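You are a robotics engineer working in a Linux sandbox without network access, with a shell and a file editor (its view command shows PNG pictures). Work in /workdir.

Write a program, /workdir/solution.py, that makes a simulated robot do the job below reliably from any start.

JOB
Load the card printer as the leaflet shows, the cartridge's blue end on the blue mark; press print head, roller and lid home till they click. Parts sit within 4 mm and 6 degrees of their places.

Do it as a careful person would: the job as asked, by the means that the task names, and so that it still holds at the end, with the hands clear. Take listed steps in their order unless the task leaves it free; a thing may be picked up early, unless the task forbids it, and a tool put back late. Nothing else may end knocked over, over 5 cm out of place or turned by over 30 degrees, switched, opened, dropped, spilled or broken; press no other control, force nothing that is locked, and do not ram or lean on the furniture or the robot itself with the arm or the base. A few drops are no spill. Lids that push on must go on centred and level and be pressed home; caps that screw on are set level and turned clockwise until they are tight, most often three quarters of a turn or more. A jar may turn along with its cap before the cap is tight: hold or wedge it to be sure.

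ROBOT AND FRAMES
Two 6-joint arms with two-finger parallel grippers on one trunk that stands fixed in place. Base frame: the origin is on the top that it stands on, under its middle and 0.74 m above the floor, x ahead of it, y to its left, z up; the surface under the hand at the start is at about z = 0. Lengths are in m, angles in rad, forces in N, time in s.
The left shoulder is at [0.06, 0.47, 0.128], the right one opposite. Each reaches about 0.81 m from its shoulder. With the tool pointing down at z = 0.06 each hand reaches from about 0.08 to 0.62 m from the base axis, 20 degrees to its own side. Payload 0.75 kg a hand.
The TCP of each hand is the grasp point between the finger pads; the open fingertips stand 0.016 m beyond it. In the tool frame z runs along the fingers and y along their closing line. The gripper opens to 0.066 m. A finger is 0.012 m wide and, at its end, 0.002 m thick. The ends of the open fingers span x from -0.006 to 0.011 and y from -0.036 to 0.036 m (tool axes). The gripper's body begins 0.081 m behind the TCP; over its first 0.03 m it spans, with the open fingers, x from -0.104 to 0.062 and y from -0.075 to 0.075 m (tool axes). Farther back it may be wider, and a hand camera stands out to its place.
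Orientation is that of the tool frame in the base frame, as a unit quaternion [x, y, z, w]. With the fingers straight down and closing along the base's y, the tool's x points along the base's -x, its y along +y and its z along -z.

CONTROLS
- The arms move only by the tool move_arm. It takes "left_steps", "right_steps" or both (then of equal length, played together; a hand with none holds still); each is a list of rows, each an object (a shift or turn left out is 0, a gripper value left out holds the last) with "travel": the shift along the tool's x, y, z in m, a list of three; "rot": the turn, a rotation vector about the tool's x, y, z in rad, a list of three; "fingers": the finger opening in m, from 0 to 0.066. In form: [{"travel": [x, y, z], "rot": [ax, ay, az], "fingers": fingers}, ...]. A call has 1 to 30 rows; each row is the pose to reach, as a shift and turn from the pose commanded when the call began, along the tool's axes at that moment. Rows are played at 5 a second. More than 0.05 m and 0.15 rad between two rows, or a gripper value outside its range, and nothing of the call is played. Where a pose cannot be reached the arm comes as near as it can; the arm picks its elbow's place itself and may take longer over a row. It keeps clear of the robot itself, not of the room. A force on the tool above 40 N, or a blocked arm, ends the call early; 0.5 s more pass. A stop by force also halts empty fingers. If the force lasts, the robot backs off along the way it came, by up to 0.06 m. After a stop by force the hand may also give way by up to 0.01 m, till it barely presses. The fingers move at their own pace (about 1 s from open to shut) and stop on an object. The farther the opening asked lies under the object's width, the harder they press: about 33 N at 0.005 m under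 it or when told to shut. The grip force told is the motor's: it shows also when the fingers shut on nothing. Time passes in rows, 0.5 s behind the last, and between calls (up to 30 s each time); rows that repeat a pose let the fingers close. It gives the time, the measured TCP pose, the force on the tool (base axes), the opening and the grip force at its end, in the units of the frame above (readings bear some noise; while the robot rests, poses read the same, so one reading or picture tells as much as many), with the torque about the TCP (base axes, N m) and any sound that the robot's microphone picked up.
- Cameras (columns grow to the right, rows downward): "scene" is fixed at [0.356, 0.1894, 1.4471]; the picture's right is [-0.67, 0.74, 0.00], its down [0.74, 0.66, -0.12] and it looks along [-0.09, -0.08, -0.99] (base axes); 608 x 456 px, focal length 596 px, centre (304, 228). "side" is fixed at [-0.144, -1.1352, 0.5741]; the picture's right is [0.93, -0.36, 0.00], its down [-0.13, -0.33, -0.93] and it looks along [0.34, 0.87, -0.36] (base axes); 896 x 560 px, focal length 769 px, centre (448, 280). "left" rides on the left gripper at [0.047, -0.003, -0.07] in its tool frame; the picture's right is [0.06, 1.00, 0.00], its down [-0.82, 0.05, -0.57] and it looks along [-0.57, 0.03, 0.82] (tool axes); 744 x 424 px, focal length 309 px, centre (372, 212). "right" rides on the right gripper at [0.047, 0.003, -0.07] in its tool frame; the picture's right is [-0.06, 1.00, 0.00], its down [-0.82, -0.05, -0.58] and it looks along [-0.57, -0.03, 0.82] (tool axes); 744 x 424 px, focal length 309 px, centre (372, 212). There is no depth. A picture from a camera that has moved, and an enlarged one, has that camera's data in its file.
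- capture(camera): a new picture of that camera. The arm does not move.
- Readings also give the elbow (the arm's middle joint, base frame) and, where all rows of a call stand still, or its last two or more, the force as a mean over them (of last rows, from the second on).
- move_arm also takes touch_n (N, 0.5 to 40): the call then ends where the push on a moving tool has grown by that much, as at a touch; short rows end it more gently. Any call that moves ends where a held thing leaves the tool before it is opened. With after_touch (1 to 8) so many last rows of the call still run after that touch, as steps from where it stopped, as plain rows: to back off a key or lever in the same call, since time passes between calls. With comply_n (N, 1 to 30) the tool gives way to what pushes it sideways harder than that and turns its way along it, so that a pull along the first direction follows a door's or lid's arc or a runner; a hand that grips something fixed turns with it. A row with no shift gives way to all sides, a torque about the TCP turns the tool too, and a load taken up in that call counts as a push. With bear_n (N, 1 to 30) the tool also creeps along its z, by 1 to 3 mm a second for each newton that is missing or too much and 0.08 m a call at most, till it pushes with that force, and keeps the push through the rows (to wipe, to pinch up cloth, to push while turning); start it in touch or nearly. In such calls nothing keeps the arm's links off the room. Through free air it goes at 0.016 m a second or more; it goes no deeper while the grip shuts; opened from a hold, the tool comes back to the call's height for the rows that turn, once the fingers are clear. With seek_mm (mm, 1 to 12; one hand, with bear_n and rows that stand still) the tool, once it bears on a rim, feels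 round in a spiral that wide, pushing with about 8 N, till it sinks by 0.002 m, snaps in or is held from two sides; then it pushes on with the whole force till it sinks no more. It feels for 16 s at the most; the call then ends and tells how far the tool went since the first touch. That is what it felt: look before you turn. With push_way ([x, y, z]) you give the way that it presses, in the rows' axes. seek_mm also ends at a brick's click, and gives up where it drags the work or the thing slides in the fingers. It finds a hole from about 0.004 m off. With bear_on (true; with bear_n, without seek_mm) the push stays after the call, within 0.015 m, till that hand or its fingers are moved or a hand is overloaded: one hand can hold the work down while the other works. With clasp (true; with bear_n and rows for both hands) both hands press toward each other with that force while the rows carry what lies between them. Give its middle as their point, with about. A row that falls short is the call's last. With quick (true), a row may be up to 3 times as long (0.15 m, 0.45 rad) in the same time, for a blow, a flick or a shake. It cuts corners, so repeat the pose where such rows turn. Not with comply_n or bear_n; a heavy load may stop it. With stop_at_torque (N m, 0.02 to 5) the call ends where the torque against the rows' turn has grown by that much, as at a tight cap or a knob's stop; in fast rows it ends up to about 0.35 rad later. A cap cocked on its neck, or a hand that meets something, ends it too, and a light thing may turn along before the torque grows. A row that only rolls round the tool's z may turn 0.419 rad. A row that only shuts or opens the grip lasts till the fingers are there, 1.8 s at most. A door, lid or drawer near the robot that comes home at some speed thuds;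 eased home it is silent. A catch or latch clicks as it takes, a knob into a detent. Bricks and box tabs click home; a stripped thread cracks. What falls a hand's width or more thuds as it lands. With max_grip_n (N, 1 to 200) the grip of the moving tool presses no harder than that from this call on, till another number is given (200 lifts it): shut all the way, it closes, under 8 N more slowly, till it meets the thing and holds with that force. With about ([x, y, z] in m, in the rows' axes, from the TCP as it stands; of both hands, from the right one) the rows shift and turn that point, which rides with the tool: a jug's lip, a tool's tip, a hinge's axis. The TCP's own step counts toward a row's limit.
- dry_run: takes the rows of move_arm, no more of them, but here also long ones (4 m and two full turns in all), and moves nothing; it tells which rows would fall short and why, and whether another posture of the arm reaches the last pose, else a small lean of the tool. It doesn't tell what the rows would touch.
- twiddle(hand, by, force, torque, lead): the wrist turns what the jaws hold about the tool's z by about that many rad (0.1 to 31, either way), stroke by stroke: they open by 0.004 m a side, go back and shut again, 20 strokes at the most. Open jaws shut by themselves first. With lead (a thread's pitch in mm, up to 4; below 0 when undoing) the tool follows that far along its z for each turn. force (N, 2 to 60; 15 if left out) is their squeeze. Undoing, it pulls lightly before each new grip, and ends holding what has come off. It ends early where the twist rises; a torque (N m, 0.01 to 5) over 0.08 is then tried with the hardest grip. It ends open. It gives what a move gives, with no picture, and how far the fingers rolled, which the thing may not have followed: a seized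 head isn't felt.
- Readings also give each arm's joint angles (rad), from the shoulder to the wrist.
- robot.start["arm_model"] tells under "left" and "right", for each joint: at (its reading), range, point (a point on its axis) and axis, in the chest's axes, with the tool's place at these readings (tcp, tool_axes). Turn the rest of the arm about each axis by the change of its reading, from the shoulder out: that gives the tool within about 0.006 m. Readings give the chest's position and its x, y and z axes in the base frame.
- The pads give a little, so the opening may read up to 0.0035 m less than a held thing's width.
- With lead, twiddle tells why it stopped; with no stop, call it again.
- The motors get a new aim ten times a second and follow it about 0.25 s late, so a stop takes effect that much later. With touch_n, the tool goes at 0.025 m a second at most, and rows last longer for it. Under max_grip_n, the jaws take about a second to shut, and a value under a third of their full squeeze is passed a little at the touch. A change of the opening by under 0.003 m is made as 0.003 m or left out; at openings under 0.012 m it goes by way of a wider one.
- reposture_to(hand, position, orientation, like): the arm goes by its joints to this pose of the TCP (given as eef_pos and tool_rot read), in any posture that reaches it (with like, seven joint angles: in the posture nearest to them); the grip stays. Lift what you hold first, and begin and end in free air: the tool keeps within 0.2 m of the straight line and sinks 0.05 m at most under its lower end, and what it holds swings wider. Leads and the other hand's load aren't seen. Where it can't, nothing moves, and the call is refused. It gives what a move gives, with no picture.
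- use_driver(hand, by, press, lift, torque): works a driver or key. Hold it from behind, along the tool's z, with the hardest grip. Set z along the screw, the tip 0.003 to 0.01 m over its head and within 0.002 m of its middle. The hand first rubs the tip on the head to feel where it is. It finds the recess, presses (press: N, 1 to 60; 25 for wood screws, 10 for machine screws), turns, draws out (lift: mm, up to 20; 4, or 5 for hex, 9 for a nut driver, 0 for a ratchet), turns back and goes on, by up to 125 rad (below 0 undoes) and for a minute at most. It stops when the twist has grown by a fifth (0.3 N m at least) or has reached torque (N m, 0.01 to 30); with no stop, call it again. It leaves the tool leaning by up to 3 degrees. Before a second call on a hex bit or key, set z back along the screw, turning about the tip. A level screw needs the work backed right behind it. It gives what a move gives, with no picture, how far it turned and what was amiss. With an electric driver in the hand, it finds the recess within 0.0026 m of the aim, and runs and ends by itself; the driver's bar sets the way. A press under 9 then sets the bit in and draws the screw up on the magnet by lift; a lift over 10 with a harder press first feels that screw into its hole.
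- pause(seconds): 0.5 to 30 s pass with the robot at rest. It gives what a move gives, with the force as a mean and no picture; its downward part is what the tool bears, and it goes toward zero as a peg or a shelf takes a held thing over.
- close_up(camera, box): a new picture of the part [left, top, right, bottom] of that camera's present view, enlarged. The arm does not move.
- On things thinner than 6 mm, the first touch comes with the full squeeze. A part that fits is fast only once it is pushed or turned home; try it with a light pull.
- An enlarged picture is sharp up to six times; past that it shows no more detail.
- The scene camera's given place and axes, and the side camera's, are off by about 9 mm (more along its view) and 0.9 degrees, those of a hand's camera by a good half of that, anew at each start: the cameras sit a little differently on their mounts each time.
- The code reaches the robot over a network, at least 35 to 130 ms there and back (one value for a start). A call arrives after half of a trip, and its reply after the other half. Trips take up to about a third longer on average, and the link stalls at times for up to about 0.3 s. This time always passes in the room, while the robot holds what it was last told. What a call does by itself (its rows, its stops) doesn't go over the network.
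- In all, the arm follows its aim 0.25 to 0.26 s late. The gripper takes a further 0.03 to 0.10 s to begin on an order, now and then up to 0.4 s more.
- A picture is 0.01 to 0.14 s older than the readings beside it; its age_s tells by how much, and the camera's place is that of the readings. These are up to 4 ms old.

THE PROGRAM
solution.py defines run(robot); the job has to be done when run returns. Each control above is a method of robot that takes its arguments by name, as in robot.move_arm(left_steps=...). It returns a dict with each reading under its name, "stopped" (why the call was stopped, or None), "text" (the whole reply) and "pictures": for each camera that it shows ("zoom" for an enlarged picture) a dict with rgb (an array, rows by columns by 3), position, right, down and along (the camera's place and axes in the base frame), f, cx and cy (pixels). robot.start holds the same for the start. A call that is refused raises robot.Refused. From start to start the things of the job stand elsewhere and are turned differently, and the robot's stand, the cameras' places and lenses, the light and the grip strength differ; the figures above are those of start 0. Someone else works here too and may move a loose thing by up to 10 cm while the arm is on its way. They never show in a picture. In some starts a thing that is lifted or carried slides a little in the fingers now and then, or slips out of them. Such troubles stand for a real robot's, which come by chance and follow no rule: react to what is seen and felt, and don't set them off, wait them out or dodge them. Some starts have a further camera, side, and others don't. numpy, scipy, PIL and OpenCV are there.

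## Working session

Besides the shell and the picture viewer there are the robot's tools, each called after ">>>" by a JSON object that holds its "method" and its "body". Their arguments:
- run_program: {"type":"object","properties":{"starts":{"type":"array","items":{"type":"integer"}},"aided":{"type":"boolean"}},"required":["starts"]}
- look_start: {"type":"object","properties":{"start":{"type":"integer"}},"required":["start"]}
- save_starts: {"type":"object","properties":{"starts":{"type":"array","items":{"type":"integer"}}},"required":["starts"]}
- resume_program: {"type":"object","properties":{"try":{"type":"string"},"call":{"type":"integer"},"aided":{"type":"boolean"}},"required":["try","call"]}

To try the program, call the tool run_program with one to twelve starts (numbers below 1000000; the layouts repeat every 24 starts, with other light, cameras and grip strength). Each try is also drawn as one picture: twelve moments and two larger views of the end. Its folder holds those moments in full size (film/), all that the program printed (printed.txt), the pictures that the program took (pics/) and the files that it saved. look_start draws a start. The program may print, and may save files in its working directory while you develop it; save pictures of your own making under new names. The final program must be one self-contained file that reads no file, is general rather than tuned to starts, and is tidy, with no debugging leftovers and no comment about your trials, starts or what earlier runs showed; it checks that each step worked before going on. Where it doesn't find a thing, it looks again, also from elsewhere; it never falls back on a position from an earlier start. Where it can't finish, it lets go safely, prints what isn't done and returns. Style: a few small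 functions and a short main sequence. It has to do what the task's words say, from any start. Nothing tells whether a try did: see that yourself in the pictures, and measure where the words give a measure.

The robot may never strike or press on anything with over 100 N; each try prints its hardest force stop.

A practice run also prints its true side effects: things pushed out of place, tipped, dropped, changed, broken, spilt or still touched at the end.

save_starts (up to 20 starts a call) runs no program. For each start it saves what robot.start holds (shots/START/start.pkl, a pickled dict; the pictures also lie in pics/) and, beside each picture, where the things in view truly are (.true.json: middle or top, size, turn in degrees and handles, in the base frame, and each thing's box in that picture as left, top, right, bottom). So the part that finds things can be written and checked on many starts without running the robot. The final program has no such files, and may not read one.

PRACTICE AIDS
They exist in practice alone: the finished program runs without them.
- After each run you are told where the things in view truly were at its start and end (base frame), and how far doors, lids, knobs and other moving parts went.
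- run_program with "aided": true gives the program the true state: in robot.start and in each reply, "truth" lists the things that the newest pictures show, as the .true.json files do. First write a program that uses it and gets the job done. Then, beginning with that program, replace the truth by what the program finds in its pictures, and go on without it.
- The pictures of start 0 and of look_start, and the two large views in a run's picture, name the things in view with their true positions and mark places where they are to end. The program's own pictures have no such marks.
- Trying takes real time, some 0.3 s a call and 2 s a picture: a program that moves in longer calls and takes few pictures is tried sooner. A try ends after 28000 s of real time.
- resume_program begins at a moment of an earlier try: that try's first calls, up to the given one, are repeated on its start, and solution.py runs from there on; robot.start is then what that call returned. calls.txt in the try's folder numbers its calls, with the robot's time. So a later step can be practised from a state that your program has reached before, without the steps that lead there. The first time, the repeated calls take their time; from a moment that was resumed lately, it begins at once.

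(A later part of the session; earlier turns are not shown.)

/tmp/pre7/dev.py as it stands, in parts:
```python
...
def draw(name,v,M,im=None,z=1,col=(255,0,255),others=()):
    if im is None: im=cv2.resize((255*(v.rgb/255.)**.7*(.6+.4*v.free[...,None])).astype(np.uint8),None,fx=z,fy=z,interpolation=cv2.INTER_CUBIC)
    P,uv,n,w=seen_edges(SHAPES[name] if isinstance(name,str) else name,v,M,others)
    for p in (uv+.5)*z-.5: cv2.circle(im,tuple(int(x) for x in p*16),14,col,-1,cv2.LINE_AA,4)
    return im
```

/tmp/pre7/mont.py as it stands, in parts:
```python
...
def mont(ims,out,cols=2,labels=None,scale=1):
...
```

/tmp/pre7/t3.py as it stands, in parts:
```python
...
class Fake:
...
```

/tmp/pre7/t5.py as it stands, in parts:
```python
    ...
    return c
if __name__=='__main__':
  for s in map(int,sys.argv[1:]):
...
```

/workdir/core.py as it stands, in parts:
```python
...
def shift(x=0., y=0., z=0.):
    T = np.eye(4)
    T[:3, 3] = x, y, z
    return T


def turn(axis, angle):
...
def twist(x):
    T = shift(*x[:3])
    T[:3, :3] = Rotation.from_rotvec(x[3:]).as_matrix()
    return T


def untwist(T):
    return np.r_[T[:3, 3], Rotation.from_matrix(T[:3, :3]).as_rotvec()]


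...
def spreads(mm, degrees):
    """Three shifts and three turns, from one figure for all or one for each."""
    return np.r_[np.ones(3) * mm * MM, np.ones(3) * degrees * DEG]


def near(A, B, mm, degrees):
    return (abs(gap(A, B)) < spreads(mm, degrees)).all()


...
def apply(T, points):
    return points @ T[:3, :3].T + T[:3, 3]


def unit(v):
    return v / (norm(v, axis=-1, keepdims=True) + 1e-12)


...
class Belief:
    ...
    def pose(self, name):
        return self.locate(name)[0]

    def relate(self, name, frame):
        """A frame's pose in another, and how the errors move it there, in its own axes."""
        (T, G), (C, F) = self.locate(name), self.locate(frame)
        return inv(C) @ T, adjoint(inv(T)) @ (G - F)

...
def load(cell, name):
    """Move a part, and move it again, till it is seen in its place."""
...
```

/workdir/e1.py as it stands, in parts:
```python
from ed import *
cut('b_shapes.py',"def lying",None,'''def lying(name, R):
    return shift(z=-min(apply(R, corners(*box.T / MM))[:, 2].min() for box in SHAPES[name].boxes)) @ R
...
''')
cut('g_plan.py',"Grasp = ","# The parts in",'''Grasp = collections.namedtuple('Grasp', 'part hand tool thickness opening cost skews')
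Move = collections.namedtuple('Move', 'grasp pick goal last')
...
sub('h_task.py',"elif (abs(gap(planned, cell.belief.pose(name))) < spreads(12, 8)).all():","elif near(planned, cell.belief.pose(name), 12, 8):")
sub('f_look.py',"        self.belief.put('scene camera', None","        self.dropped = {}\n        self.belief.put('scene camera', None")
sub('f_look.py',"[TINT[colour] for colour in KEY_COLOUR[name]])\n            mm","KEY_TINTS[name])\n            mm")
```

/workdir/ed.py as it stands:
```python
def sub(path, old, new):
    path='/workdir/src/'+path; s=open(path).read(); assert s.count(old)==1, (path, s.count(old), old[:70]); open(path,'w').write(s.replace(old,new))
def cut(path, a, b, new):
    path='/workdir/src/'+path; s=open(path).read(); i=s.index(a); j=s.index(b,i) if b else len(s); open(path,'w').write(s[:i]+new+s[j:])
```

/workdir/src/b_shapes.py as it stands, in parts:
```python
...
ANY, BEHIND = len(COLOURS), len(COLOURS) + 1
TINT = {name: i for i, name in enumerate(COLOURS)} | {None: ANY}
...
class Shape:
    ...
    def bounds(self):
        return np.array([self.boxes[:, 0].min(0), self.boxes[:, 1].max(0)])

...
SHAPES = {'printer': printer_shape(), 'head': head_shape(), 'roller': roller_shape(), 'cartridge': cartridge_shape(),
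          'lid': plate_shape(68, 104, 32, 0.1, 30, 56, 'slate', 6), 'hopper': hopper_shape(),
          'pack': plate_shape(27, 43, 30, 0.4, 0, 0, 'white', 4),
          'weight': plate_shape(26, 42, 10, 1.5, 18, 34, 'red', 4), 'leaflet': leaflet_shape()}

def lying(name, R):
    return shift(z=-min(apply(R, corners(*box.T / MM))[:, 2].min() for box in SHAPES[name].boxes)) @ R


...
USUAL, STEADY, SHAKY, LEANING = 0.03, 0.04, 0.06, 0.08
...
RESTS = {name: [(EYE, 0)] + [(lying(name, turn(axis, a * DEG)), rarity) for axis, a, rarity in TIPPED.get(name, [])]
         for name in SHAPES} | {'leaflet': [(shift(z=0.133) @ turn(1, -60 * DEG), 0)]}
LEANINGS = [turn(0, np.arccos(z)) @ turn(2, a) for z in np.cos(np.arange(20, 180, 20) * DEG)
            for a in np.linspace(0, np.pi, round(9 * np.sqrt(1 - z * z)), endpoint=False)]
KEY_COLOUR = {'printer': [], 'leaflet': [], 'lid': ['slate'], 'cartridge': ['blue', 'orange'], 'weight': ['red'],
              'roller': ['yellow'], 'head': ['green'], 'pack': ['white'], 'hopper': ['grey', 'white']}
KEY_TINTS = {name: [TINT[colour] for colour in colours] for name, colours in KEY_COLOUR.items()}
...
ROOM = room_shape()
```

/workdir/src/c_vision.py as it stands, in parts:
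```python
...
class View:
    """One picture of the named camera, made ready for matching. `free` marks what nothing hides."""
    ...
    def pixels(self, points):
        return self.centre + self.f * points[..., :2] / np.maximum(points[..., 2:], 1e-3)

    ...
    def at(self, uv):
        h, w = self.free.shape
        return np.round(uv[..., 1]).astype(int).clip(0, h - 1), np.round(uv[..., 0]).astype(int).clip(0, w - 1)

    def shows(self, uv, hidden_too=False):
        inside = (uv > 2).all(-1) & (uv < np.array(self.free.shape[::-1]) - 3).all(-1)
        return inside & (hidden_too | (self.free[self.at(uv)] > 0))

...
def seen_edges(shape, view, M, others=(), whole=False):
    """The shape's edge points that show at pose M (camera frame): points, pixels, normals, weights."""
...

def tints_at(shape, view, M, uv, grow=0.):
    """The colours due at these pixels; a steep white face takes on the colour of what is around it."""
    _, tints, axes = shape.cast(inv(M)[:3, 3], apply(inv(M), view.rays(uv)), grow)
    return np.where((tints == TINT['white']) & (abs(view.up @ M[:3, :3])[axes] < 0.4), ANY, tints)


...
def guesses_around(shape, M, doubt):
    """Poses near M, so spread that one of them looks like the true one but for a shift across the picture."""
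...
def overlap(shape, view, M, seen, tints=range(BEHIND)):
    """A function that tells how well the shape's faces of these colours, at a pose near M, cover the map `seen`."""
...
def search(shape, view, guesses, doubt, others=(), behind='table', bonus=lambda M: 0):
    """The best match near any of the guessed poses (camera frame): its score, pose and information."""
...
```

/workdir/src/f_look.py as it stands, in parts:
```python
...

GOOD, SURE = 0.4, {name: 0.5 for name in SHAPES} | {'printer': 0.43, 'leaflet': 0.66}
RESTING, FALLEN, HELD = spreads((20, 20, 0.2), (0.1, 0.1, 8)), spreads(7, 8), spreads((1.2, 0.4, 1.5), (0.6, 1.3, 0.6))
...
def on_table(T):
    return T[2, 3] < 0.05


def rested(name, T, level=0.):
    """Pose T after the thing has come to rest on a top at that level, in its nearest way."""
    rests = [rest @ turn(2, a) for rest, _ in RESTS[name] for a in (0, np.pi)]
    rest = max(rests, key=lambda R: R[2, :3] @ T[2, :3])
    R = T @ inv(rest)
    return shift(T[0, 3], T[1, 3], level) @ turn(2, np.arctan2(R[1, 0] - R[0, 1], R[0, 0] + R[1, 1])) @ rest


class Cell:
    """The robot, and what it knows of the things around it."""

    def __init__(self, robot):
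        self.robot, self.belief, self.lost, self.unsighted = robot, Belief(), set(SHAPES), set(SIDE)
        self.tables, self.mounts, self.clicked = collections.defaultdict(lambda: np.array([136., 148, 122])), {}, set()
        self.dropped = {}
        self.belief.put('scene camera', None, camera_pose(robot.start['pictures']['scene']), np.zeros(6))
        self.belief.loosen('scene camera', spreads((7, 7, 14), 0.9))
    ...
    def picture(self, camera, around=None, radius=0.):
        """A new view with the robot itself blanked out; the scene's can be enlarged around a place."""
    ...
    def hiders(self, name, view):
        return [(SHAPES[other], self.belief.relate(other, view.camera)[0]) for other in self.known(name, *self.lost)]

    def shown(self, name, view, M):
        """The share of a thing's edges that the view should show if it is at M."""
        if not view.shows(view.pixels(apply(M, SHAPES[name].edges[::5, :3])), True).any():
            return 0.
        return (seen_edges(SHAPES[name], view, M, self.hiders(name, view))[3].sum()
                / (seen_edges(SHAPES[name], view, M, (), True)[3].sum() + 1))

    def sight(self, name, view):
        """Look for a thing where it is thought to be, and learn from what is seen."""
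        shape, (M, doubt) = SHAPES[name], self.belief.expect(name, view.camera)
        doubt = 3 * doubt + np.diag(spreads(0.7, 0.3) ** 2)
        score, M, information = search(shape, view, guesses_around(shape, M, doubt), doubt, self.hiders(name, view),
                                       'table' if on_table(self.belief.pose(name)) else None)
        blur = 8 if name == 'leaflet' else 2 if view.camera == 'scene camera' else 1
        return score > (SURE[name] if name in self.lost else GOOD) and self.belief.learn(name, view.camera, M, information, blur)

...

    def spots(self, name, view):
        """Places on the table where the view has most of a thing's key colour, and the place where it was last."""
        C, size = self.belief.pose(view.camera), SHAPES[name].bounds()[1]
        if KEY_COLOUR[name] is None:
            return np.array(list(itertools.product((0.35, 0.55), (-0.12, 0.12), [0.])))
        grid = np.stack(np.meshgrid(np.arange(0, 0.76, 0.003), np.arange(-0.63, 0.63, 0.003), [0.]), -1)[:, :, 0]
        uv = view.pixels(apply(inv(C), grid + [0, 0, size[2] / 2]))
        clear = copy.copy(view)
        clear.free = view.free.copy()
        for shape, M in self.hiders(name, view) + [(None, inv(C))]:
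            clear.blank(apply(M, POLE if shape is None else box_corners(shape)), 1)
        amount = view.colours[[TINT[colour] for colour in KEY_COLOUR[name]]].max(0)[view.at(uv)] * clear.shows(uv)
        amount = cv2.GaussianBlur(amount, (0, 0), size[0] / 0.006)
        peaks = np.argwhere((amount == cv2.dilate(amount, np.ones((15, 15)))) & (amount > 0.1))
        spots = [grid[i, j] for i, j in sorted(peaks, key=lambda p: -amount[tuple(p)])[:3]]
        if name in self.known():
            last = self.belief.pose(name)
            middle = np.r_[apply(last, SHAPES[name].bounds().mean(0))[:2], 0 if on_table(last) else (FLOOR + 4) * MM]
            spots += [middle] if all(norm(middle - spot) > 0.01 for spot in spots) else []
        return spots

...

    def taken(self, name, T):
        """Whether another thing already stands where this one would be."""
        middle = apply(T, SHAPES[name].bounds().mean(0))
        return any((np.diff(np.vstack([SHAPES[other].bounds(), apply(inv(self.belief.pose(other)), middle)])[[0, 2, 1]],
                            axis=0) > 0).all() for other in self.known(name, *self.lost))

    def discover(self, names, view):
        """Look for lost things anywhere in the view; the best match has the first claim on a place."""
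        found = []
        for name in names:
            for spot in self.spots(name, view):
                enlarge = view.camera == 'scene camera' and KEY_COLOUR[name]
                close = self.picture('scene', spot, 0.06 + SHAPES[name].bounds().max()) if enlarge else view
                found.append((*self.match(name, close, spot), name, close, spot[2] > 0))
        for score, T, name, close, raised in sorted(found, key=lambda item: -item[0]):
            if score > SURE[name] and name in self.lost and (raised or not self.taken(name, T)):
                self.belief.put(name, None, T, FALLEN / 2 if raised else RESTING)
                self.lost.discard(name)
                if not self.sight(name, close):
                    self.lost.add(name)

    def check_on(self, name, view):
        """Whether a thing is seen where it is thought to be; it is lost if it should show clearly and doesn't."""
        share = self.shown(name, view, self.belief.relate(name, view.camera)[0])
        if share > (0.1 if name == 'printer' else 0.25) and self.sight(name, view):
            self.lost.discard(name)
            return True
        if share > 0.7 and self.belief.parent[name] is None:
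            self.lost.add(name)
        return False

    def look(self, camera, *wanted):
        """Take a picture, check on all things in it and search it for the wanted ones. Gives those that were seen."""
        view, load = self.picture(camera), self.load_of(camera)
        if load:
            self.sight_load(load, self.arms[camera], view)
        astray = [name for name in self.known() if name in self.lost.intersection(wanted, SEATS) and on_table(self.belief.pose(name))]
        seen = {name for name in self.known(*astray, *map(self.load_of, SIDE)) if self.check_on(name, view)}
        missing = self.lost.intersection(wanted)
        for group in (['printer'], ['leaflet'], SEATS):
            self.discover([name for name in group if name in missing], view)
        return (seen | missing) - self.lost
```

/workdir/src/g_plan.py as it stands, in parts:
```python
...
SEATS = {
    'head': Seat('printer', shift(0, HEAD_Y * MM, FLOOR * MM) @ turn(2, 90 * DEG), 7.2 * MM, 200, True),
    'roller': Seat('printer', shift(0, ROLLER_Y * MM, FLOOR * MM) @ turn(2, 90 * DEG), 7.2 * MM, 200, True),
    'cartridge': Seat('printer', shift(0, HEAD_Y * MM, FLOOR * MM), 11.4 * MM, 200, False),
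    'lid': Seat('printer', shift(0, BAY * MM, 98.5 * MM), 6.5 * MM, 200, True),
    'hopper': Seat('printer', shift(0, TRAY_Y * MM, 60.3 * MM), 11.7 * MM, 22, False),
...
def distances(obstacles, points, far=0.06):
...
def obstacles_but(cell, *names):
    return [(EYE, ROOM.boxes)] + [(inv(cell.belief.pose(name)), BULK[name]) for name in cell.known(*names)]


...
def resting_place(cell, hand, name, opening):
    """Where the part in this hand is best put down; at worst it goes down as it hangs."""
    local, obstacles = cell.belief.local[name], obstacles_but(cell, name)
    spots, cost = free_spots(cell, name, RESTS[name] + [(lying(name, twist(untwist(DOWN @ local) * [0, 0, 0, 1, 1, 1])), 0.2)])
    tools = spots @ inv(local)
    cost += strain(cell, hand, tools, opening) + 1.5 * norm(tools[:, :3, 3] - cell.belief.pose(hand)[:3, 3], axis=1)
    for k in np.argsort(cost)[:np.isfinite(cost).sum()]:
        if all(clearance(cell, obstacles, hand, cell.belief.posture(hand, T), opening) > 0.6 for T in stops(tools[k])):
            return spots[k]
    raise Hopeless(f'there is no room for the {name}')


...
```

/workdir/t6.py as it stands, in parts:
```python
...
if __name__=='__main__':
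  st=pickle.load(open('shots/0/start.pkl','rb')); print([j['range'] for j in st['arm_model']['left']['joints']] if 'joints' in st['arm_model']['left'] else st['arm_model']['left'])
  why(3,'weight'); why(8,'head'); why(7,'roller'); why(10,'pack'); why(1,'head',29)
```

```bash
cd /workdir && export OMP_NUM_THREADS=1 && python3 - <<'E'
from ed import *
cut('f_look.py','def rested(name','class Cell:','''def nearest_rest(name, T):
    rests = [(rest @ turn(2, a), rarity) for rest, rarity in RESTS[name] for a in (0, np.pi)]
    return max(rests, key=lambda item: item[0][2, :3] @ T[2, :3])


def rested(name, T):
    """Pose T after the thing has come to rest on the table, in its nearest way."""
    rest = nearest_rest(name, T)[0]
    R = T @ inv(rest)
    return shift(*T[:2, 3]) @ turn(2, np.arctan2(R[1, 0] - R[0, 1], R[0, 0] + R[1, 1])) @ rest


def rarity_of(name, T):
    rest, rarity = nearest_rest(name, T)
    return rarity if rest[2, :3] @ T[2, :3] > np.cos(7 * DEG) else LEANING


def covariance(T, sigma):
    """A pose's doubt in its own axes, from its spreads in the base's."""
    axes = np.kron(np.eye(2), T[:3, :3])
    return axes.T * sigma ** 2 @ axes


class Witness:
    """A view in which a lost thing is looked for. A dropped part may lie in any way, and on other things."""

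    def __init__(self, cell, name, view):
        self.name, self.shape, self.view, self.dropped = name, SHAPES[name], view, name in cell.dropped
        self.pose, self.hiders = cell.belief.pose(view.camera), cell.hiders(name, view)
        self.back, self.obstacles = inv(self.pose), obstacles_but(cell, name, *cell.lost)

    @functools.cached_property
    def strange(self):
        """A map of where the view shows neither the table nor a known thing."""
        view, size = self.view, self.view.free.shape[::-1]
        grid = np.mgrid[1:size[0]:3, 1:size[1]:3].T
        uv = grid.reshape(-1, 2).astype(float)
        usual = view.colours[TINT['table']][view.at(uv)]
        for (shape, M), grow in itertools.product(self.hiders + [(ROOM, self.back)], (0, 4 * MM)):
            tints = tints_at(shape, view, M, uv, grow)
            due = view.colours[(tints, *view.at(uv))] if self.dropped and shape is not SHAPES['leaflet'] else 1
            usual = np.maximum(usual, due * (tints != BEHIND))
        return cv2.resize(np.float32(1 - usual.reshape(grid.shape[:2])), size)

    def spots(self):
        """Points in line with the places where the view has most of the thing's key colour."""
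        view, size = self.view, self.shape.bounds()[1]
        if self.name not in SEATS:
            return [np.array([x, y, size[2] / 2]) for x in (0.35, 0.55) for y in (-0.12, 0.12)]
        grid = np.stack(np.meshgrid(np.arange(0, 0.7, 0.003), np.arange(-0.6, 0.6, 0.003), [size[2] / 2]), -1)[:, :, 0]
        uv = view.pixels(apply(self.back, grid))
        amount = self.strange * view.colours[KEY_TINTS[self.name]].max(0).clip(0.3 * self.dropped)
        amount = cv2.GaussianBlur(amount[view.at(uv)] * view.shows(uv), (0, 0), size[0] / 0.006)
        peaks = np.argwhere((amount == cv2.dilate(amount, np.ones((15, 15)))) & (amount > 0.1))
        return [grid[i, j] for i, j in sorted(peaks, key=lambda p: -amount[tuple(p)])[:3]]

    def footholds(self, spot):
        """Where the thing may stand if its middle is in line with this spot."""
        eye, half = self.pose[:3, 3], np.array([0, 0, self.shape.bounds()[1, 2] / 2])
        heights = np.arange(0, 0.15 if self.dropped else MM, 3 * MM)[:, None]
        feet = eye + (spot - eye) * (heights + half[2] - eye[2]) / (spot[2] - eye[2]) - half
        free = distances(self.obstacles, feet) > 0
        return feet[np.r_[True, free[1:] & ~free[:-1]]]

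    def match(self, foot, rest):
        """How well the thing matches at best if it lies like this near that foothold: score, pose and doubt."""
        name, shape, level = self.name, self.shape, rarity_of(self.name, rest) < LEANING and foot[2] < MM
        far = 400 * shape.bounds()[1, 0] + (16 if self.dropped else 6) if name in SEATS else 70
        doubt = covariance(rest, spreads((far, far, 4), (1, 1, 8)) if level else spreads((far, far, 15), 8))
        angles = range(-30, 31, 10) if name == 'leaflet' else range(0, 360, 10 if level else 20)
        centred = shift(*-apply(rest, shape.bounds().mean(0))[:2]) @ rest
        guesses = [self.back @ shift(*foot) @ turn(2, a * DEG) @ centred for a in angles]
        score, M, _ = search(shape, self.view, guesses, doubt, self.hiders, None if foot[2] > MM or name == 'leaflet' else 'table')
        return score * min(1, 0.3 + shown(shape, self.view, M, self.hiders)), self.pose @ M, doubt

    def judge(self, T, doubt):
        """A pose's score in this view, and the pose and its doubt after what the view shows."""
        shape, view, M = self.shape, self.view, self.back @ T
        score, M, information = search(shape, view, guesses_around(shape, M, doubt), doubt, self.hiders, None)
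        score = score * min(1, 0.3 + shown(shape, view, M, self.hiders)) + 0.3 * (overlap(shape, view, M, self.strange)(M) - 0.6)
        return score, self.pose @ M, inv(inv(doubt) + information) + np.diag(spreads(2, 1) ** 2)

    def best_pose(self, spot, last, earlier):
        """The thing's likeliest pose near a spot, with its score; `last` holds its last pose if that is near."""
        name, ways = self.name, ways_to_lie(self.name, self.dropped)
        found = [self.match(foot, rest) for foot in self.footholds(spot) for rest in ways + [lying(name, T) for T in last]]
        found.sort(key=lambda item: rarity_of(name, item[1]) - item[0])
        if not self.dropped:
            return found[0][0] - rarity_of(name, found[0][1]), found[0][1]
        judged = []
        for T, doubt in [(T, covariance(T, FALLEN)) for T in last] + [item[1:] for item in found[:12]]:
            scores = []
            for witness in [self] + earlier[-3:]:
                score, T, doubt = witness.judge(T, doubt if scores else covariance(T, spreads(3, 3)) if 0 else doubt)
                scores.append(score)
            judged.append((np.mean(scores) - rarity_of(name, T), T))
        return max(judged, key=lambda item: item[0])


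''')
cut('f_look.py','    def shown(self','    def sight(self','')
cut('f_look.py','    def spots(self, name, view)','    def taken(','')
cut('f_look.py','    def discover(','    def check_on(','''    def finds(self, name, view):
        """A lost thing's best pose at each place that it may be, with the score and the witness of each."""
        whole, shape = Witness(self, name, view), SHAPES[name]
        spots, last = [(spot, []) for spot in whole.spots()], self.belief.pose(name) if name in self.known() else None
        if last is not None:
            middle = apply(last, shape.bounds().mean(0))
            aside = lambda spot: norm(np.cross(spot - middle, unit(middle - whole.pose[:3, 3])))
            spots = [(spot, [last] * int(aside(spot) < 0.03)) for spot, _ in spots]
            spots += [(middle, [last])] * all(aside(spot) > 0.01 for spot, _ in spots)
        for spot, known in spots:
            enlarge = view.camera == 'scene camera' and name in SEATS
            witness = Witness(self, name, self.picture('scene', spot, 0.06 + shape.bounds().max())) if enlarge else whole
            yield *witness.best_pose(spot, known, self.dropped.get(name)), witness

    def discover(self, names, view):
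        """Look for lost things anywhere in the view; the best match has the first claim on a place."""
        for score, T, witness in sorted((find for name in names for find in self.finds(name, view)), key=lambda find: -find[0]):
            name = witness.name
            if score > SURE[name] and name in self.lost and (witness.dropped or not self.taken(name, T)):
                resting = not witness.dropped or near(T, rested(name, T), 10, 7)
                self.belief.put(name, None, *((rested(name, T), RESTING) if resting else (T, FALLEN / 2)))
                self.lost.discard(name)
                if not self.sight(name, witness.view):
                    self.lost.add(name)
                elif witness.dropped:
                    self.dropped[name].append(witness)
        self.dropped |= {name: [] for name in self.lost.intersection(names, self.dropped)}

''')
sub('f_look.py',"share = self.shown(name, view, self.belief.relate(name, view.camera)[0])","share = shown(SHAPES[name], view, self.belief.relate(name, view.camera)[0], self.hiders(name, view))")
sub('f_look.py','''        astray = [name for name in self.known() if name in self.lost.intersection(wanted, SEATS) and on_table(self.belief.pose(name))]
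''','''        self.lost |= self.dropped.keys() & wanted
        astray = self.lost.intersection(wanted, SEATS)
''')
sub('f_look.py',"witness.judge(T, doubt if scores else covariance(T, spreads(3, 3)) if 0 else doubt)","witness.judge(T, doubt)")
sub('c_vision.py',"def tints_at(",'''def shown(shape, view, M, others):
    """The share of a shape's edges that the view should show if it is at M."""
    if not view.shows(view.pixels(apply(M, shape.edges[::5, :3])), True).any():
        return 0.
    return seen_edges(shape, view, M, others)[3].sum() / (seen_edges(shape, view, M, (), True)[3].sum() + 1)


def tints_at(''')
cut('b_shapes.py',"LEANINGS = [","KEY_COLOUR = {","")
sub('b_shapes.py',"""def lying(name, R):
    return""","""def lying(name, T):
    \"\"\"The pose of a thing that is turned as in T and touches the table at the origin.\"\"\"
    R = shift(*-T[:3, 3]) @ T
    return""")
sub('g_plan.py',"lying(name, twist(untwist(DOWN @ local) * [0, 0, 0, 1, 1, 1]))","lying(name, DOWN @ local)")
open('/workdir/src/b_shapes.py','a').write('''

def ways_to_lie(name, dropped):
    leanings = [lying(name, turn(0, tilt) @ turn(2, a)) for tilt in np.arange(20, 180, 20) * DEG
                for a in np.linspace(0, np.pi, round(9 * np.sin(tilt)), endpoint=False)]
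    return [rest for rest, rarity in RESTS[name] if dropped or rarity <= USUAL] + leanings * dropped
''')
E
cat > d3.py <<'E'
# discovery benchmark on seen.pkl views: d3.py RUNGLOB [name] [k]
from t5 import *
import glob
def unpack(p): return View(p['cam'],cv2.imdecode(p['png'],1),p['f'],p['centre'],p['up'],p['table'],cv2.imdecode(p['free'],0))
def terr(n,T,t):
    c=apply(T,np.array([0,0,t['size'][2]/2])); return f'err {(np.array(t["centre"])-c)*1e3//1} tilt {t["tilt"]}/{np.arccos(np.clip(T[2,2],-1,1))/DEG:.0f}'
def mkcell(d):
    c=Cell(Fake(ST))
    for n,T in d['poses'].items(): c.belief.put(n,None,T,spreads(1,1))
    c.lost=set(d['lost']); c.belief.put(d['view']['cam'],None,d['C'],spreads(1,.1)); c.dropped[d['name']]=[]
    return c
ST=pickle.load(open('shots/0/start.pkl','rb'))
if __name__=='__main__':
  ims=[]
  for f in sorted(glob.glob(f'runs/{sys.argv[1]}/seen.pkl')):
    groups={}
    for d in pickle.load(open(f,'rb')):
        t=d['true']
        if t and (len(sys.argv)<3 or d['name'] in sys.argv[2:]):
            p=apply(inv(d['C']),np.array(t['centre'])); uv=np.array(d['view']['centre'])+d['view']['f']*p[:2]/p[2]; h,w=2*np.array(d['view']['centre'])[::-1]
            v=unpack(d['view'])
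            if p[2]>0 and v.shows(uv) and (d['view']['cam'][0]!='s' or norm(d['spot'][:2]-t['centre'][:2])<.04):
                groups.setdefault((d['name'],tuple(np.round(t['centre'],2))),{}).setdefault(d['k'],d)
    for (n,_),G in groups.items():
        earlier=[]; last=[]
        for k,d in list(G.items())[:3]:
            if k<8: continue
            t0=time.time(); c=mkcell(d); v=unpack(d['view']); w=Witness(c,n,v); tc=np.array(d['true']['centre'])
            S=w.spots(); off=[norm(np.cross(s-tc,unit(tc-w.pose[:3,3]))) for s in S]
            if not S: print(f[5:16],n,k,'NO SPOT'); continue
            s=S[np.argmin(off)]; sc,T=w.best_pose(s,last,earlier)
            print(f[9:16],n,k,v.camera[0],f'spot#{np.argmin(off)} {min(off)*1e3:.0f}mm {len(w.footholds(s))}f score {sc:.2f}',terr(n,T,d['true']),f'{time.time()-t0:.0f}s',flush=True)
            if sc>.5: earlier.append(w); last=[T]
            im=draw(n,v,w.back@T); u=v.pixels(apply(w.back,tc)).astype(int); r=int(v.f*.075/norm(tc-w.pose[:3,3]))+8
            ims.append(cv2.resize(cv2.getRectSubPix(im,(2*r,2*r),tuple(map(float,u))),(200,200),interpolation=cv2.INTER_AREA))
  if ims: mont(ims,os.environ.get('O','v.png'),7,[str(i) for i in range(len(ims))])
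E
(O=v1.png timeout 560 python3 d3.py '022_start3[012]' > a.txt 2>&1 &); O=v2.png timeout 550 python3 d3.py '022_start3[345]' > b.txt 2>&1; cat a.txt b.txt
```

```text
start30 head 11 l spot#0 11mm 1f score 0.62 err [ 2. -2.  5.] tilt 90/97 18s
start30 head 15 s spot#0 7mm 1f score 0.60 err [ 2. -2. -4.] tilt 0/1 15s
start30 roller 30 l spot#0 3mm 1f score 0.72 err [ 1. -2.  0.] tilt 0/1 20s
start30 roller 35 s spot#0 7mm 1f score 0.71 err [-1. -3.  3.] tilt 90/92 17s
start30 hopper 35 s spot#0 17mm 1f score 0.52 err [-12. -21.  40.] tilt 0/159 18s
start30 roller 39 s spot#0 1mm 2f score 0.74 err [-3. -6. 15.] tilt 33/33 27s
start30 roller 40 l spot#0 12mm 2f score 0.65 err [-1. -2.  1.] tilt 33/33 25s
start30 roller 41 r spot#0 19mm 2f score 0.65 err [-1. -1.  0.] tilt 33/34 28s
start30 roller 78 s spot#0 15mm 1f score 0.41 err [-16. -19.  29.] tilt 90/81 16s
start30 hopper 78 s spot#1 20mm 1f score 0.58 err [ -1.  -2. -25.] tilt 90/83 19s
start30 hopper 79 l spot#2 15mm 1f score 0.45 err [-4. -2.  0.] tilt 90/90 21s
start30 hopper 80 r spot#1 19mm 1f score 0.46 err [-4. -2.  0.] tilt 90/91 25s
start31 head 11 l spot#0 12mm 1f score 0.75 err [-1. -7.  2.] tilt 90/89 19s
start31 head 17 l spot#0 5mm 1f score 0.69 err [ 5.  6. 34.] tilt 0/135 16s
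start31 roller 29 s spot#0 10mm 1f score 0.78 err [-1. -4. -2.] tilt 90/90 17s
start31 roller 32 s spot#0 8mm 1f score 0.78 err [ 0. -3. -3.] tilt 90/90 18s
start31 roller 35 s spot#0 7mm 1f score 0.78 err [-2. -3. -3.] tilt 90/90 19s
start31 pack 94 s spot#0 6mm 1f score 0.92 err [ 1. -3. 10.] tilt 180/169 11s
start31 weight 108 s spot#0 4mm 1f score 0.96 err [ 0. -6.  3.] tilt 0/1 12s
start31 weight 118 s spot#0 9mm 1f score 0.96 err [-1. -4.  3.] tilt 0/0 12s
start32 head 11 r spot#0 5mm 1f score 0.79 err [-4.  1.  0.] tilt 90/91 17s
start32 head 17 r spot#0 9mm 1f score 0.66 err [-4.  0. -1.] tilt 0/1 19s
start32 roller 29 s spot#0 14mm 1f score 0.77 err [-6.  0.  1.] tilt 90/90 17s
start32 roller 35 l spot#1 6mm 1f score 0.76 err [-6. -1.  0.] tilt 0/1 21s
start32 roller 52 l spot#1 6mm 1f score 0.78 err [-5. -2.  0.] tilt 0/1 21s
start32 roller 40 s spot#0 12mm 1f score 0.82 err [-10.  -1.  18.] tilt 90/90 17s
start32 roller 46 l spot#0 10mm 1f score 0.84 err [-7. -2. -1.] tilt 90/91 19s
start32 hopper 88 r spot#0 14mm 1f score 0.45 err [-10.  -1. -44.] tilt 90/139 21s
start33 head 11 l spot#0 3mm 1f score 0.72 err [ 3. -2.  0.] tilt 90/89 19s
start33 head 17 l spot#0 9mm 1f score 0.64 err [7. 2. 2.] tilt 0/2 19s
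start33 roller 27 s spot#0 12mm 1f score 0.79 err [ 1. -3.  0.] tilt 90/93 17s
start33 roller 31 s spot#0 11mm 1f score 0.82 err [ 2. -2. -5.] tilt 90/90 18s
start33 roller 37 l spot#0 5mm 1f score 0.84 err [ 0.  1. -1.] tilt 90/91 20s
start33 roller 43 l spot#0 4mm 1f score 0.77 err [0. 1. 0.] tilt 0/0 18s
start33 hopper 81 l spot#0 23mm 1f score 0.46 err [5. 8. 1.] tilt 0/1 20s
start33 hopper 82 r spot#0 7mm 1f score 0.63 err [3. 1. 1.] tilt 0/1 23s
start33 pack 102 s spot#0 3mm 1f score 0.81 err [2. 5. 0.] tilt 0/0 11s
start33 pack 105 s spot#0 7mm 1f score 0.82 err [4. 6. 1.] tilt 0/0 12s
start33 pack 108 s spot#0 6mm 1f score 0.86 err [2. 6. 2.] tilt 0/0 11s
start33 pack 111 s spot#0 6mm 1f score 0.84 err [5. 9. 2.] tilt 0/0 12s
start33 weight 174 s spot#0 17mm 2f score 0.57 err [ 16.   4. -11.] tilt 0/136 12s
start33 weight 192 s spot#0 15mm 2f score 0.63 err [3. 7. 0.] tilt 0/2 12s
start34 head 9 s spot#0 10mm 1f score 0.70 err [ 3. -3.  9.] tilt 90/91 16s
start34 head 15 l spot#0 5mm 1f score 0.76 err [ 7.  0. -1.] tilt 0/1 18s
start34 roller 30 l spot#0 10mm 1f score 0.75 err [ 7. -1. -1.] tilt 0/1 19s
start34 roller 35 s spot#0 10mm 1f score 0.86 err [ 8. -1.  0.] tilt 90/91 17s
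start34 roller 41 l spot#0 8mm 1f score 0.85 err [ 7. -1. -1.] tilt 90/91 20s
start34 roller 47 l spot#0 10mm 1f score 0.77 err [ 8. -1.  0.] tilt 0/0 19s
start34 cartridge 62 l spot#0 29mm 1f score 0.74 err [10. -2. -2.] tilt 90/90 23s
start34 cartridge 63 r spot#0 5mm 1f score 0.73 err [11. -1. -1.] tilt 90/90 23s
start34 cartridge 64 l spot#0 17mm 1f score 0.68 err [9. 0. 0.] tilt 90/90 28s
start34 weight 113 s spot#0 6mm 1f score 0.88 err [7. 0. 4.] tilt 0/1 12s
start34 weight 117 s spot#0 6mm 1f score 0.88 err [7. 0. 4.] tilt 0/1 13s
start34 weight 122 s spot#0 9mm 1f score 0.83 err [ 6.  2. 10.] tilt 129/127 12s
start34 weight 123 l spot#0 7mm 1f score 0.56 err [6. 2. 7.] tilt 129/127 13s
start34 weight 124 r spot#0 0mm 1f score 0.65 err [8. 5. 3.] tilt 129/129 15s
start34 weight 128 s spot#0 7mm 1f score 0.73 err [ 6.  3. 12.] tilt 129/127 11s
start34 weight 129 l spot#0 4mm 1f score 0.48 err [6. 2. 8.] tilt 129/127 13s
start34 weight 130 r spot#0 4mm 1f score 0.72 err [7. 2. 4.] tilt 129/127 14s
start35 head 11 l spot#0 16mm 1f score 0.51 err [-12.  19.   6.] tilt 0/1 17s
```

View /workdir/v1.png

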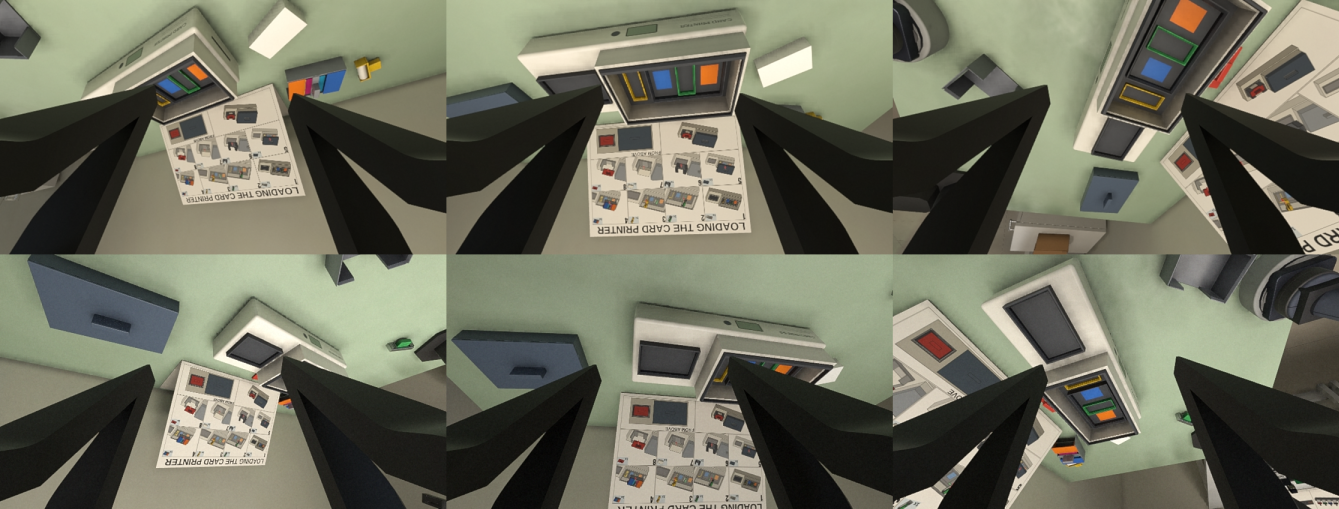

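```bash
cd /workdir; sleep 20; tail -n +29 a.txt; cat mont.py; ls -la v1.png v2.png
```

```text
import pickle, sys, cv2, numpy as np
def mont(ims,out,cols=2,labels=None,scale=1):
    h=max(i.shape[0] for i in ims); w=max(i.shape[1] for i in ims); rows=(len(ims)+cols-1)//cols
    W=np.zeros((h*rows,w*cols,3),np.uint8)
    for k,i in enumerate(ims):
        i=np.ascontiguousarray(i).copy()
        if labels: cv2.putText(i,labels[k],(5,18),0,0.6,(255,255,0),2)
        W[(k//cols)*h:(k//cols)*h+i.shape[0],(k%cols)*w:(k%cols)*w+i.shape[1]]=i
    if scale!=1: W=cv2.resize(W,None,fx=scale,fy=scale,interpolation=cv2.INTER_AREA)
    cv2.imwrite(out,W[...,::-1])
if __name__=='__main__':
    log=pickle.load(open(sys.argv[1],'rb')); d={n:list(r['pictures'].values())[0]['rgb'] for n,h,a,r in log}
    if len(sys.argv)==2: print(list(d))
    else: mont([d[n] for n in sys.argv[2:]],'v.png',labels=sys.argv[2:])
-rw-r--r-- 1 agent agent  964855 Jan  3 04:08 v1.png
-rw-r--r-- 1 agent agent 2872357 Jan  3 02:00 v2.png
```

```bash
cd /workdir && export OMP_NUM_THREADS=1 && cat > d4.py <<'E'
from d3 import *
import cProfile,pstats
D=pickle.load(open('runs/022_start30/seen.pkl','rb')); d=[d for d in D if d['k']==40 and d['name']=='roller'][0]
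c=mkcell(d); v=unpack(d['view']); w=Witness(c,'roller',v); S=w.spots()
cProfile.run('w.best_pose(S[0],[],[])','/tmp/p'); pstats.Stats('/tmp/p').sort_stats('cumtime').print_stats(16)
E
python3 d4.py | grep -v "^$" | cut -c1-130 | head -24
```

```text
Sun Jan  3 09:06:17 2027    /tmp/p
         5606392 function calls (5601374 primitive calls) in 24.705 seconds
   Ordered by: cumulative time
   List reduced from 260 to 16 due to restriction <16>
   ncalls  tottime  percall  cumtime  percall filename:lineno(function)
        1    0.000    0.000   24.705   24.705 {built-in method builtins.exec}
        1    0.000    0.000   24.705   24.705 <string>:1(<module>)
        1    0.001    0.001   24.705   24.705 /workdir/core.py:917(best_pose)
      128    0.002    0.000   24.131    0.189 /workdir/t3.py:14(srch)
      128    0.030    0.000   24.128    0.189 /workdir/core.py:601(search)
      116    0.012    0.000   21.701    0.187 /workdir/core.py:899(match)
     2932    6.699    0.002   13.830    0.005 /workdir/core.py:533(slide)
      384    2.956    0.008   10.076    0.026 /workdir/core.py:500(fit)
     4724    0.496    0.000    6.778    0.001 /workdir/core.py:452(seen_edges)
    47508    3.049    0.000    4.501    0.000 /workdir/core.py:233(cast)
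   251349    4.465    0.000    4.465    0.000 {method 'reduce' of 'numpy.ufunc' objects}
       12    0.001    0.000    2.986    0.249 /workdir/core.py:910(judge)
    76700    0.038    0.000    2.908    0.000 {method 'sum' of 'numpy.ndarray' objects}
    17542    1.521    0.000    1.521    0.000 {warpAffine}
   108636    0.048    0.000    1.296    0.000 {method 'min' of 'numpy.ndarray' objects}
```

```bash
cd /workdir && export OMP_NUM_THREADS=1 && python3 - <<'E'
from ed import *
cut('b_shapes.py','def ways_to_lie',None,'''def ways_to_lie(name, dropped):
    """Groups of poses at the origin: each rest by itself, and for a dropped part all others by their tilt."""
    leanings = [[lying(name, turn(0, tilt) @ turn(2, a)) for a in np.linspace(0, np.pi, round(9 * np.sin(tilt)), False)]
                for tilt in np.arange(20, 180, 20) * DEG]
    return [[rest] for rest, rarity in RESTS[name] if dropped or rarity <= USUAL] + leanings * dropped
''')
cut('f_look.py','    def match(self, foot','    def judge(','''    def match(self, foot, ways):
        """How well the thing matches at best if it lies in one of these ways near that foothold: score, pose, doubt."""
        name, shape, level = self.name, self.shape, len(ways) == 1 and foot[2] < MM
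        far = 400 * shape.bounds()[1, 0] + (16 if self.dropped else 6) if name in SEATS else 70
        doubt = covariance(ways[0], spreads((far, far, 4), (1, 1, 8)) if level else spreads(far, 8))
        angles = range(-30, 31, 10) if name == 'leaflet' else range(0, 360, 10 if level else 20)
        centred = [shift(*-apply(T, shape.bounds().mean(0))[:2]) @ T for T in ways]
        guesses = [self.back @ shift(*foot) @ turn(2, a * DEG) @ T for T in centred for a in angles]
        behind = None if foot[2] > MM or name == 'leaflet' else 'table'
        score, M, _ = search(shape, self.view, guesses, doubt, self.hiders, behind)
        return score * min(1, 0.3 + shown(shape, self.view, M, self.hiders)), self.pose @ M, doubt

''')
sub('f_look.py',"""        name, ways = self.name, ways_to_lie(self.name, self.dropped)
        found = [self.match(foot, rest) for foot in self.footholds(spot) for rest in ways + [lying(name, T) for T in last]]
""","""        name, groups = self.name, ways_to_lie(self.name, self.dropped)
        groups += [[nearest_rest(name, T)[0]] for T in last if not self.dropped and rarity_of(name, T) > USUAL]
        found = [self.match(foot, ways) for foot in self.footholds(spot) for ways in groups]
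""")
sub('f_look.py',"""            yield *witness.best_pose(spot, known, self.dropped.get(name)), witness
""","""            score, T = witness.best_pose(spot, known, self.dropped.get(name))
            yield score, T, witness
            if witness.dropped and score > CLEAR:
                break
""")
sub('f_look.py',"GOOD, SURE = 0.4, ","GOOD, CLEAR, SURE = 0.4, 0.68, ")
E
sed -i 's/if k<8: continue/if k<8 or (n in SMALL and os.environ.get("H") and (f[15],k) not in [("0",39),("0",40),("0",41),("0",78),("1",17),("5",11),("0",15)]): continue/' d3.py
(H=1 O=v1.png timeout 560 python3 d3.py '022_start3[012]' > a.txt 2>&1 &); H=1 O=v2.png timeout 550 python3 d3.py '022_start3[345]' > b.txt 2>&1; sleep 30; cat a.txt b.txt | grep -v "score 0.[89]"
```

```text
start30 head 15 s spot#0 7mm 1f score 0.60 err [ 1. -2. -3.] tilt 0/0 11s
start30 hopper 35 s spot#0 17mm 1f score 0.50 err [ 0. -1. -2.] tilt 0/1 14s
start30 roller 39 s spot#0 1mm 2f score 0.74 err [-4. -7. 16.] tilt 33/33 19s
start30 roller 40 l spot#0 12mm 2f score 0.65 err [-1. -2.  1.] tilt 33/33 18s
start30 roller 41 r spot#0 19mm 2f score 0.65 err [-1. -1.  0.] tilt 33/34 20s
start30 roller 78 s spot#0 15mm 1f score 0.41 err [-17. -20.  33.] tilt 90/81 12s
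start30 hopper 78 s spot#1 20mm 1f score 0.58 err [ -1.  -2. -25.] tilt 90/83 14s
start30 hopper 79 l spot#2 15mm 1f score 0.45 err [-4. -2.  0.] tilt 90/90 17s
start30 hopper 80 r spot#1 19mm 1f score 0.46 err [-4. -2.  0.] tilt 90/91 22s
start31 head 17 l spot#0 5mm 1f score 0.66 err [-2. -6.  1.] tilt 0/1 14s
start32 hopper 88 r spot#0 14mm 1f score 0.55 err [40. 16. 10.] tilt 90/45 19s
start32 hopper 102 r spot#0 12mm 1f score 0.59 err [59. 25. 30.] tilt 90/132 19s
start32 hopper 108 r spot#0 16mm 1f score 0.51 err [59. 25. 32.] tilt 90/134 19s
start32 weight 180 s spot#0 1mm 1f score 0.79 err [ 0. -1. 19.] tilt 134/136 9s
start33 hopper 81 l spot#0 23mm 1f score 0.46 err [5. 8. 1.] tilt 0/1 15s
start33 hopper 82 r spot#0 7mm 1f score 0.63 err [3. 1. 1.] tilt 0/1 19s
start33 weight 174 s spot#0 17mm 2f score 0.56 err [3. 7. 2.] tilt 0/2 8s
start33 weight 192 s spot#0 15mm 2f score 0.65 err [2. 7. 4.] tilt 0/1 8s
start34 cartridge 62 l spot#0 29mm 1f score 0.74 err [10. -2. -2.] tilt 90/90 19s
start34 cartridge 63 r spot#0 5mm 1f score 0.73 err [11. -1. -1.] tilt 90/90 20s
start34 cartridge 64 l spot#0 17mm 1f score 0.68 err [9. 0. 0.] tilt 90/90 21s
start34 weight 123 l spot#0 7mm 1f score 0.56 err [6. 2. 7.] tilt 129/127 10s
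start34 weight 124 r spot#0 0mm 1f score 0.65 err [8. 6. 3.] tilt 129/129 13s
start34 weight 128 s spot#0 7mm 1f score 0.73 err [ 6.  3. 12.] tilt 129/127 8s
start34 weight 129 l spot#0 4mm 1f score 0.48 err [7. 2. 8.] tilt 129/127 10s
start34 weight 130 r spot#0 4mm 1f score 0.72 err [7. 2. 4.] tilt 129/127 13s
start35 head 11 l spot#0 16mm 1f score 0.52 err [-22.  37.   7.] tilt 0/17 14s
start35 hopper 65 s spot#0 6mm 1f score 0.54 err [-1. -1.  1.] tilt 0/1 14s
```

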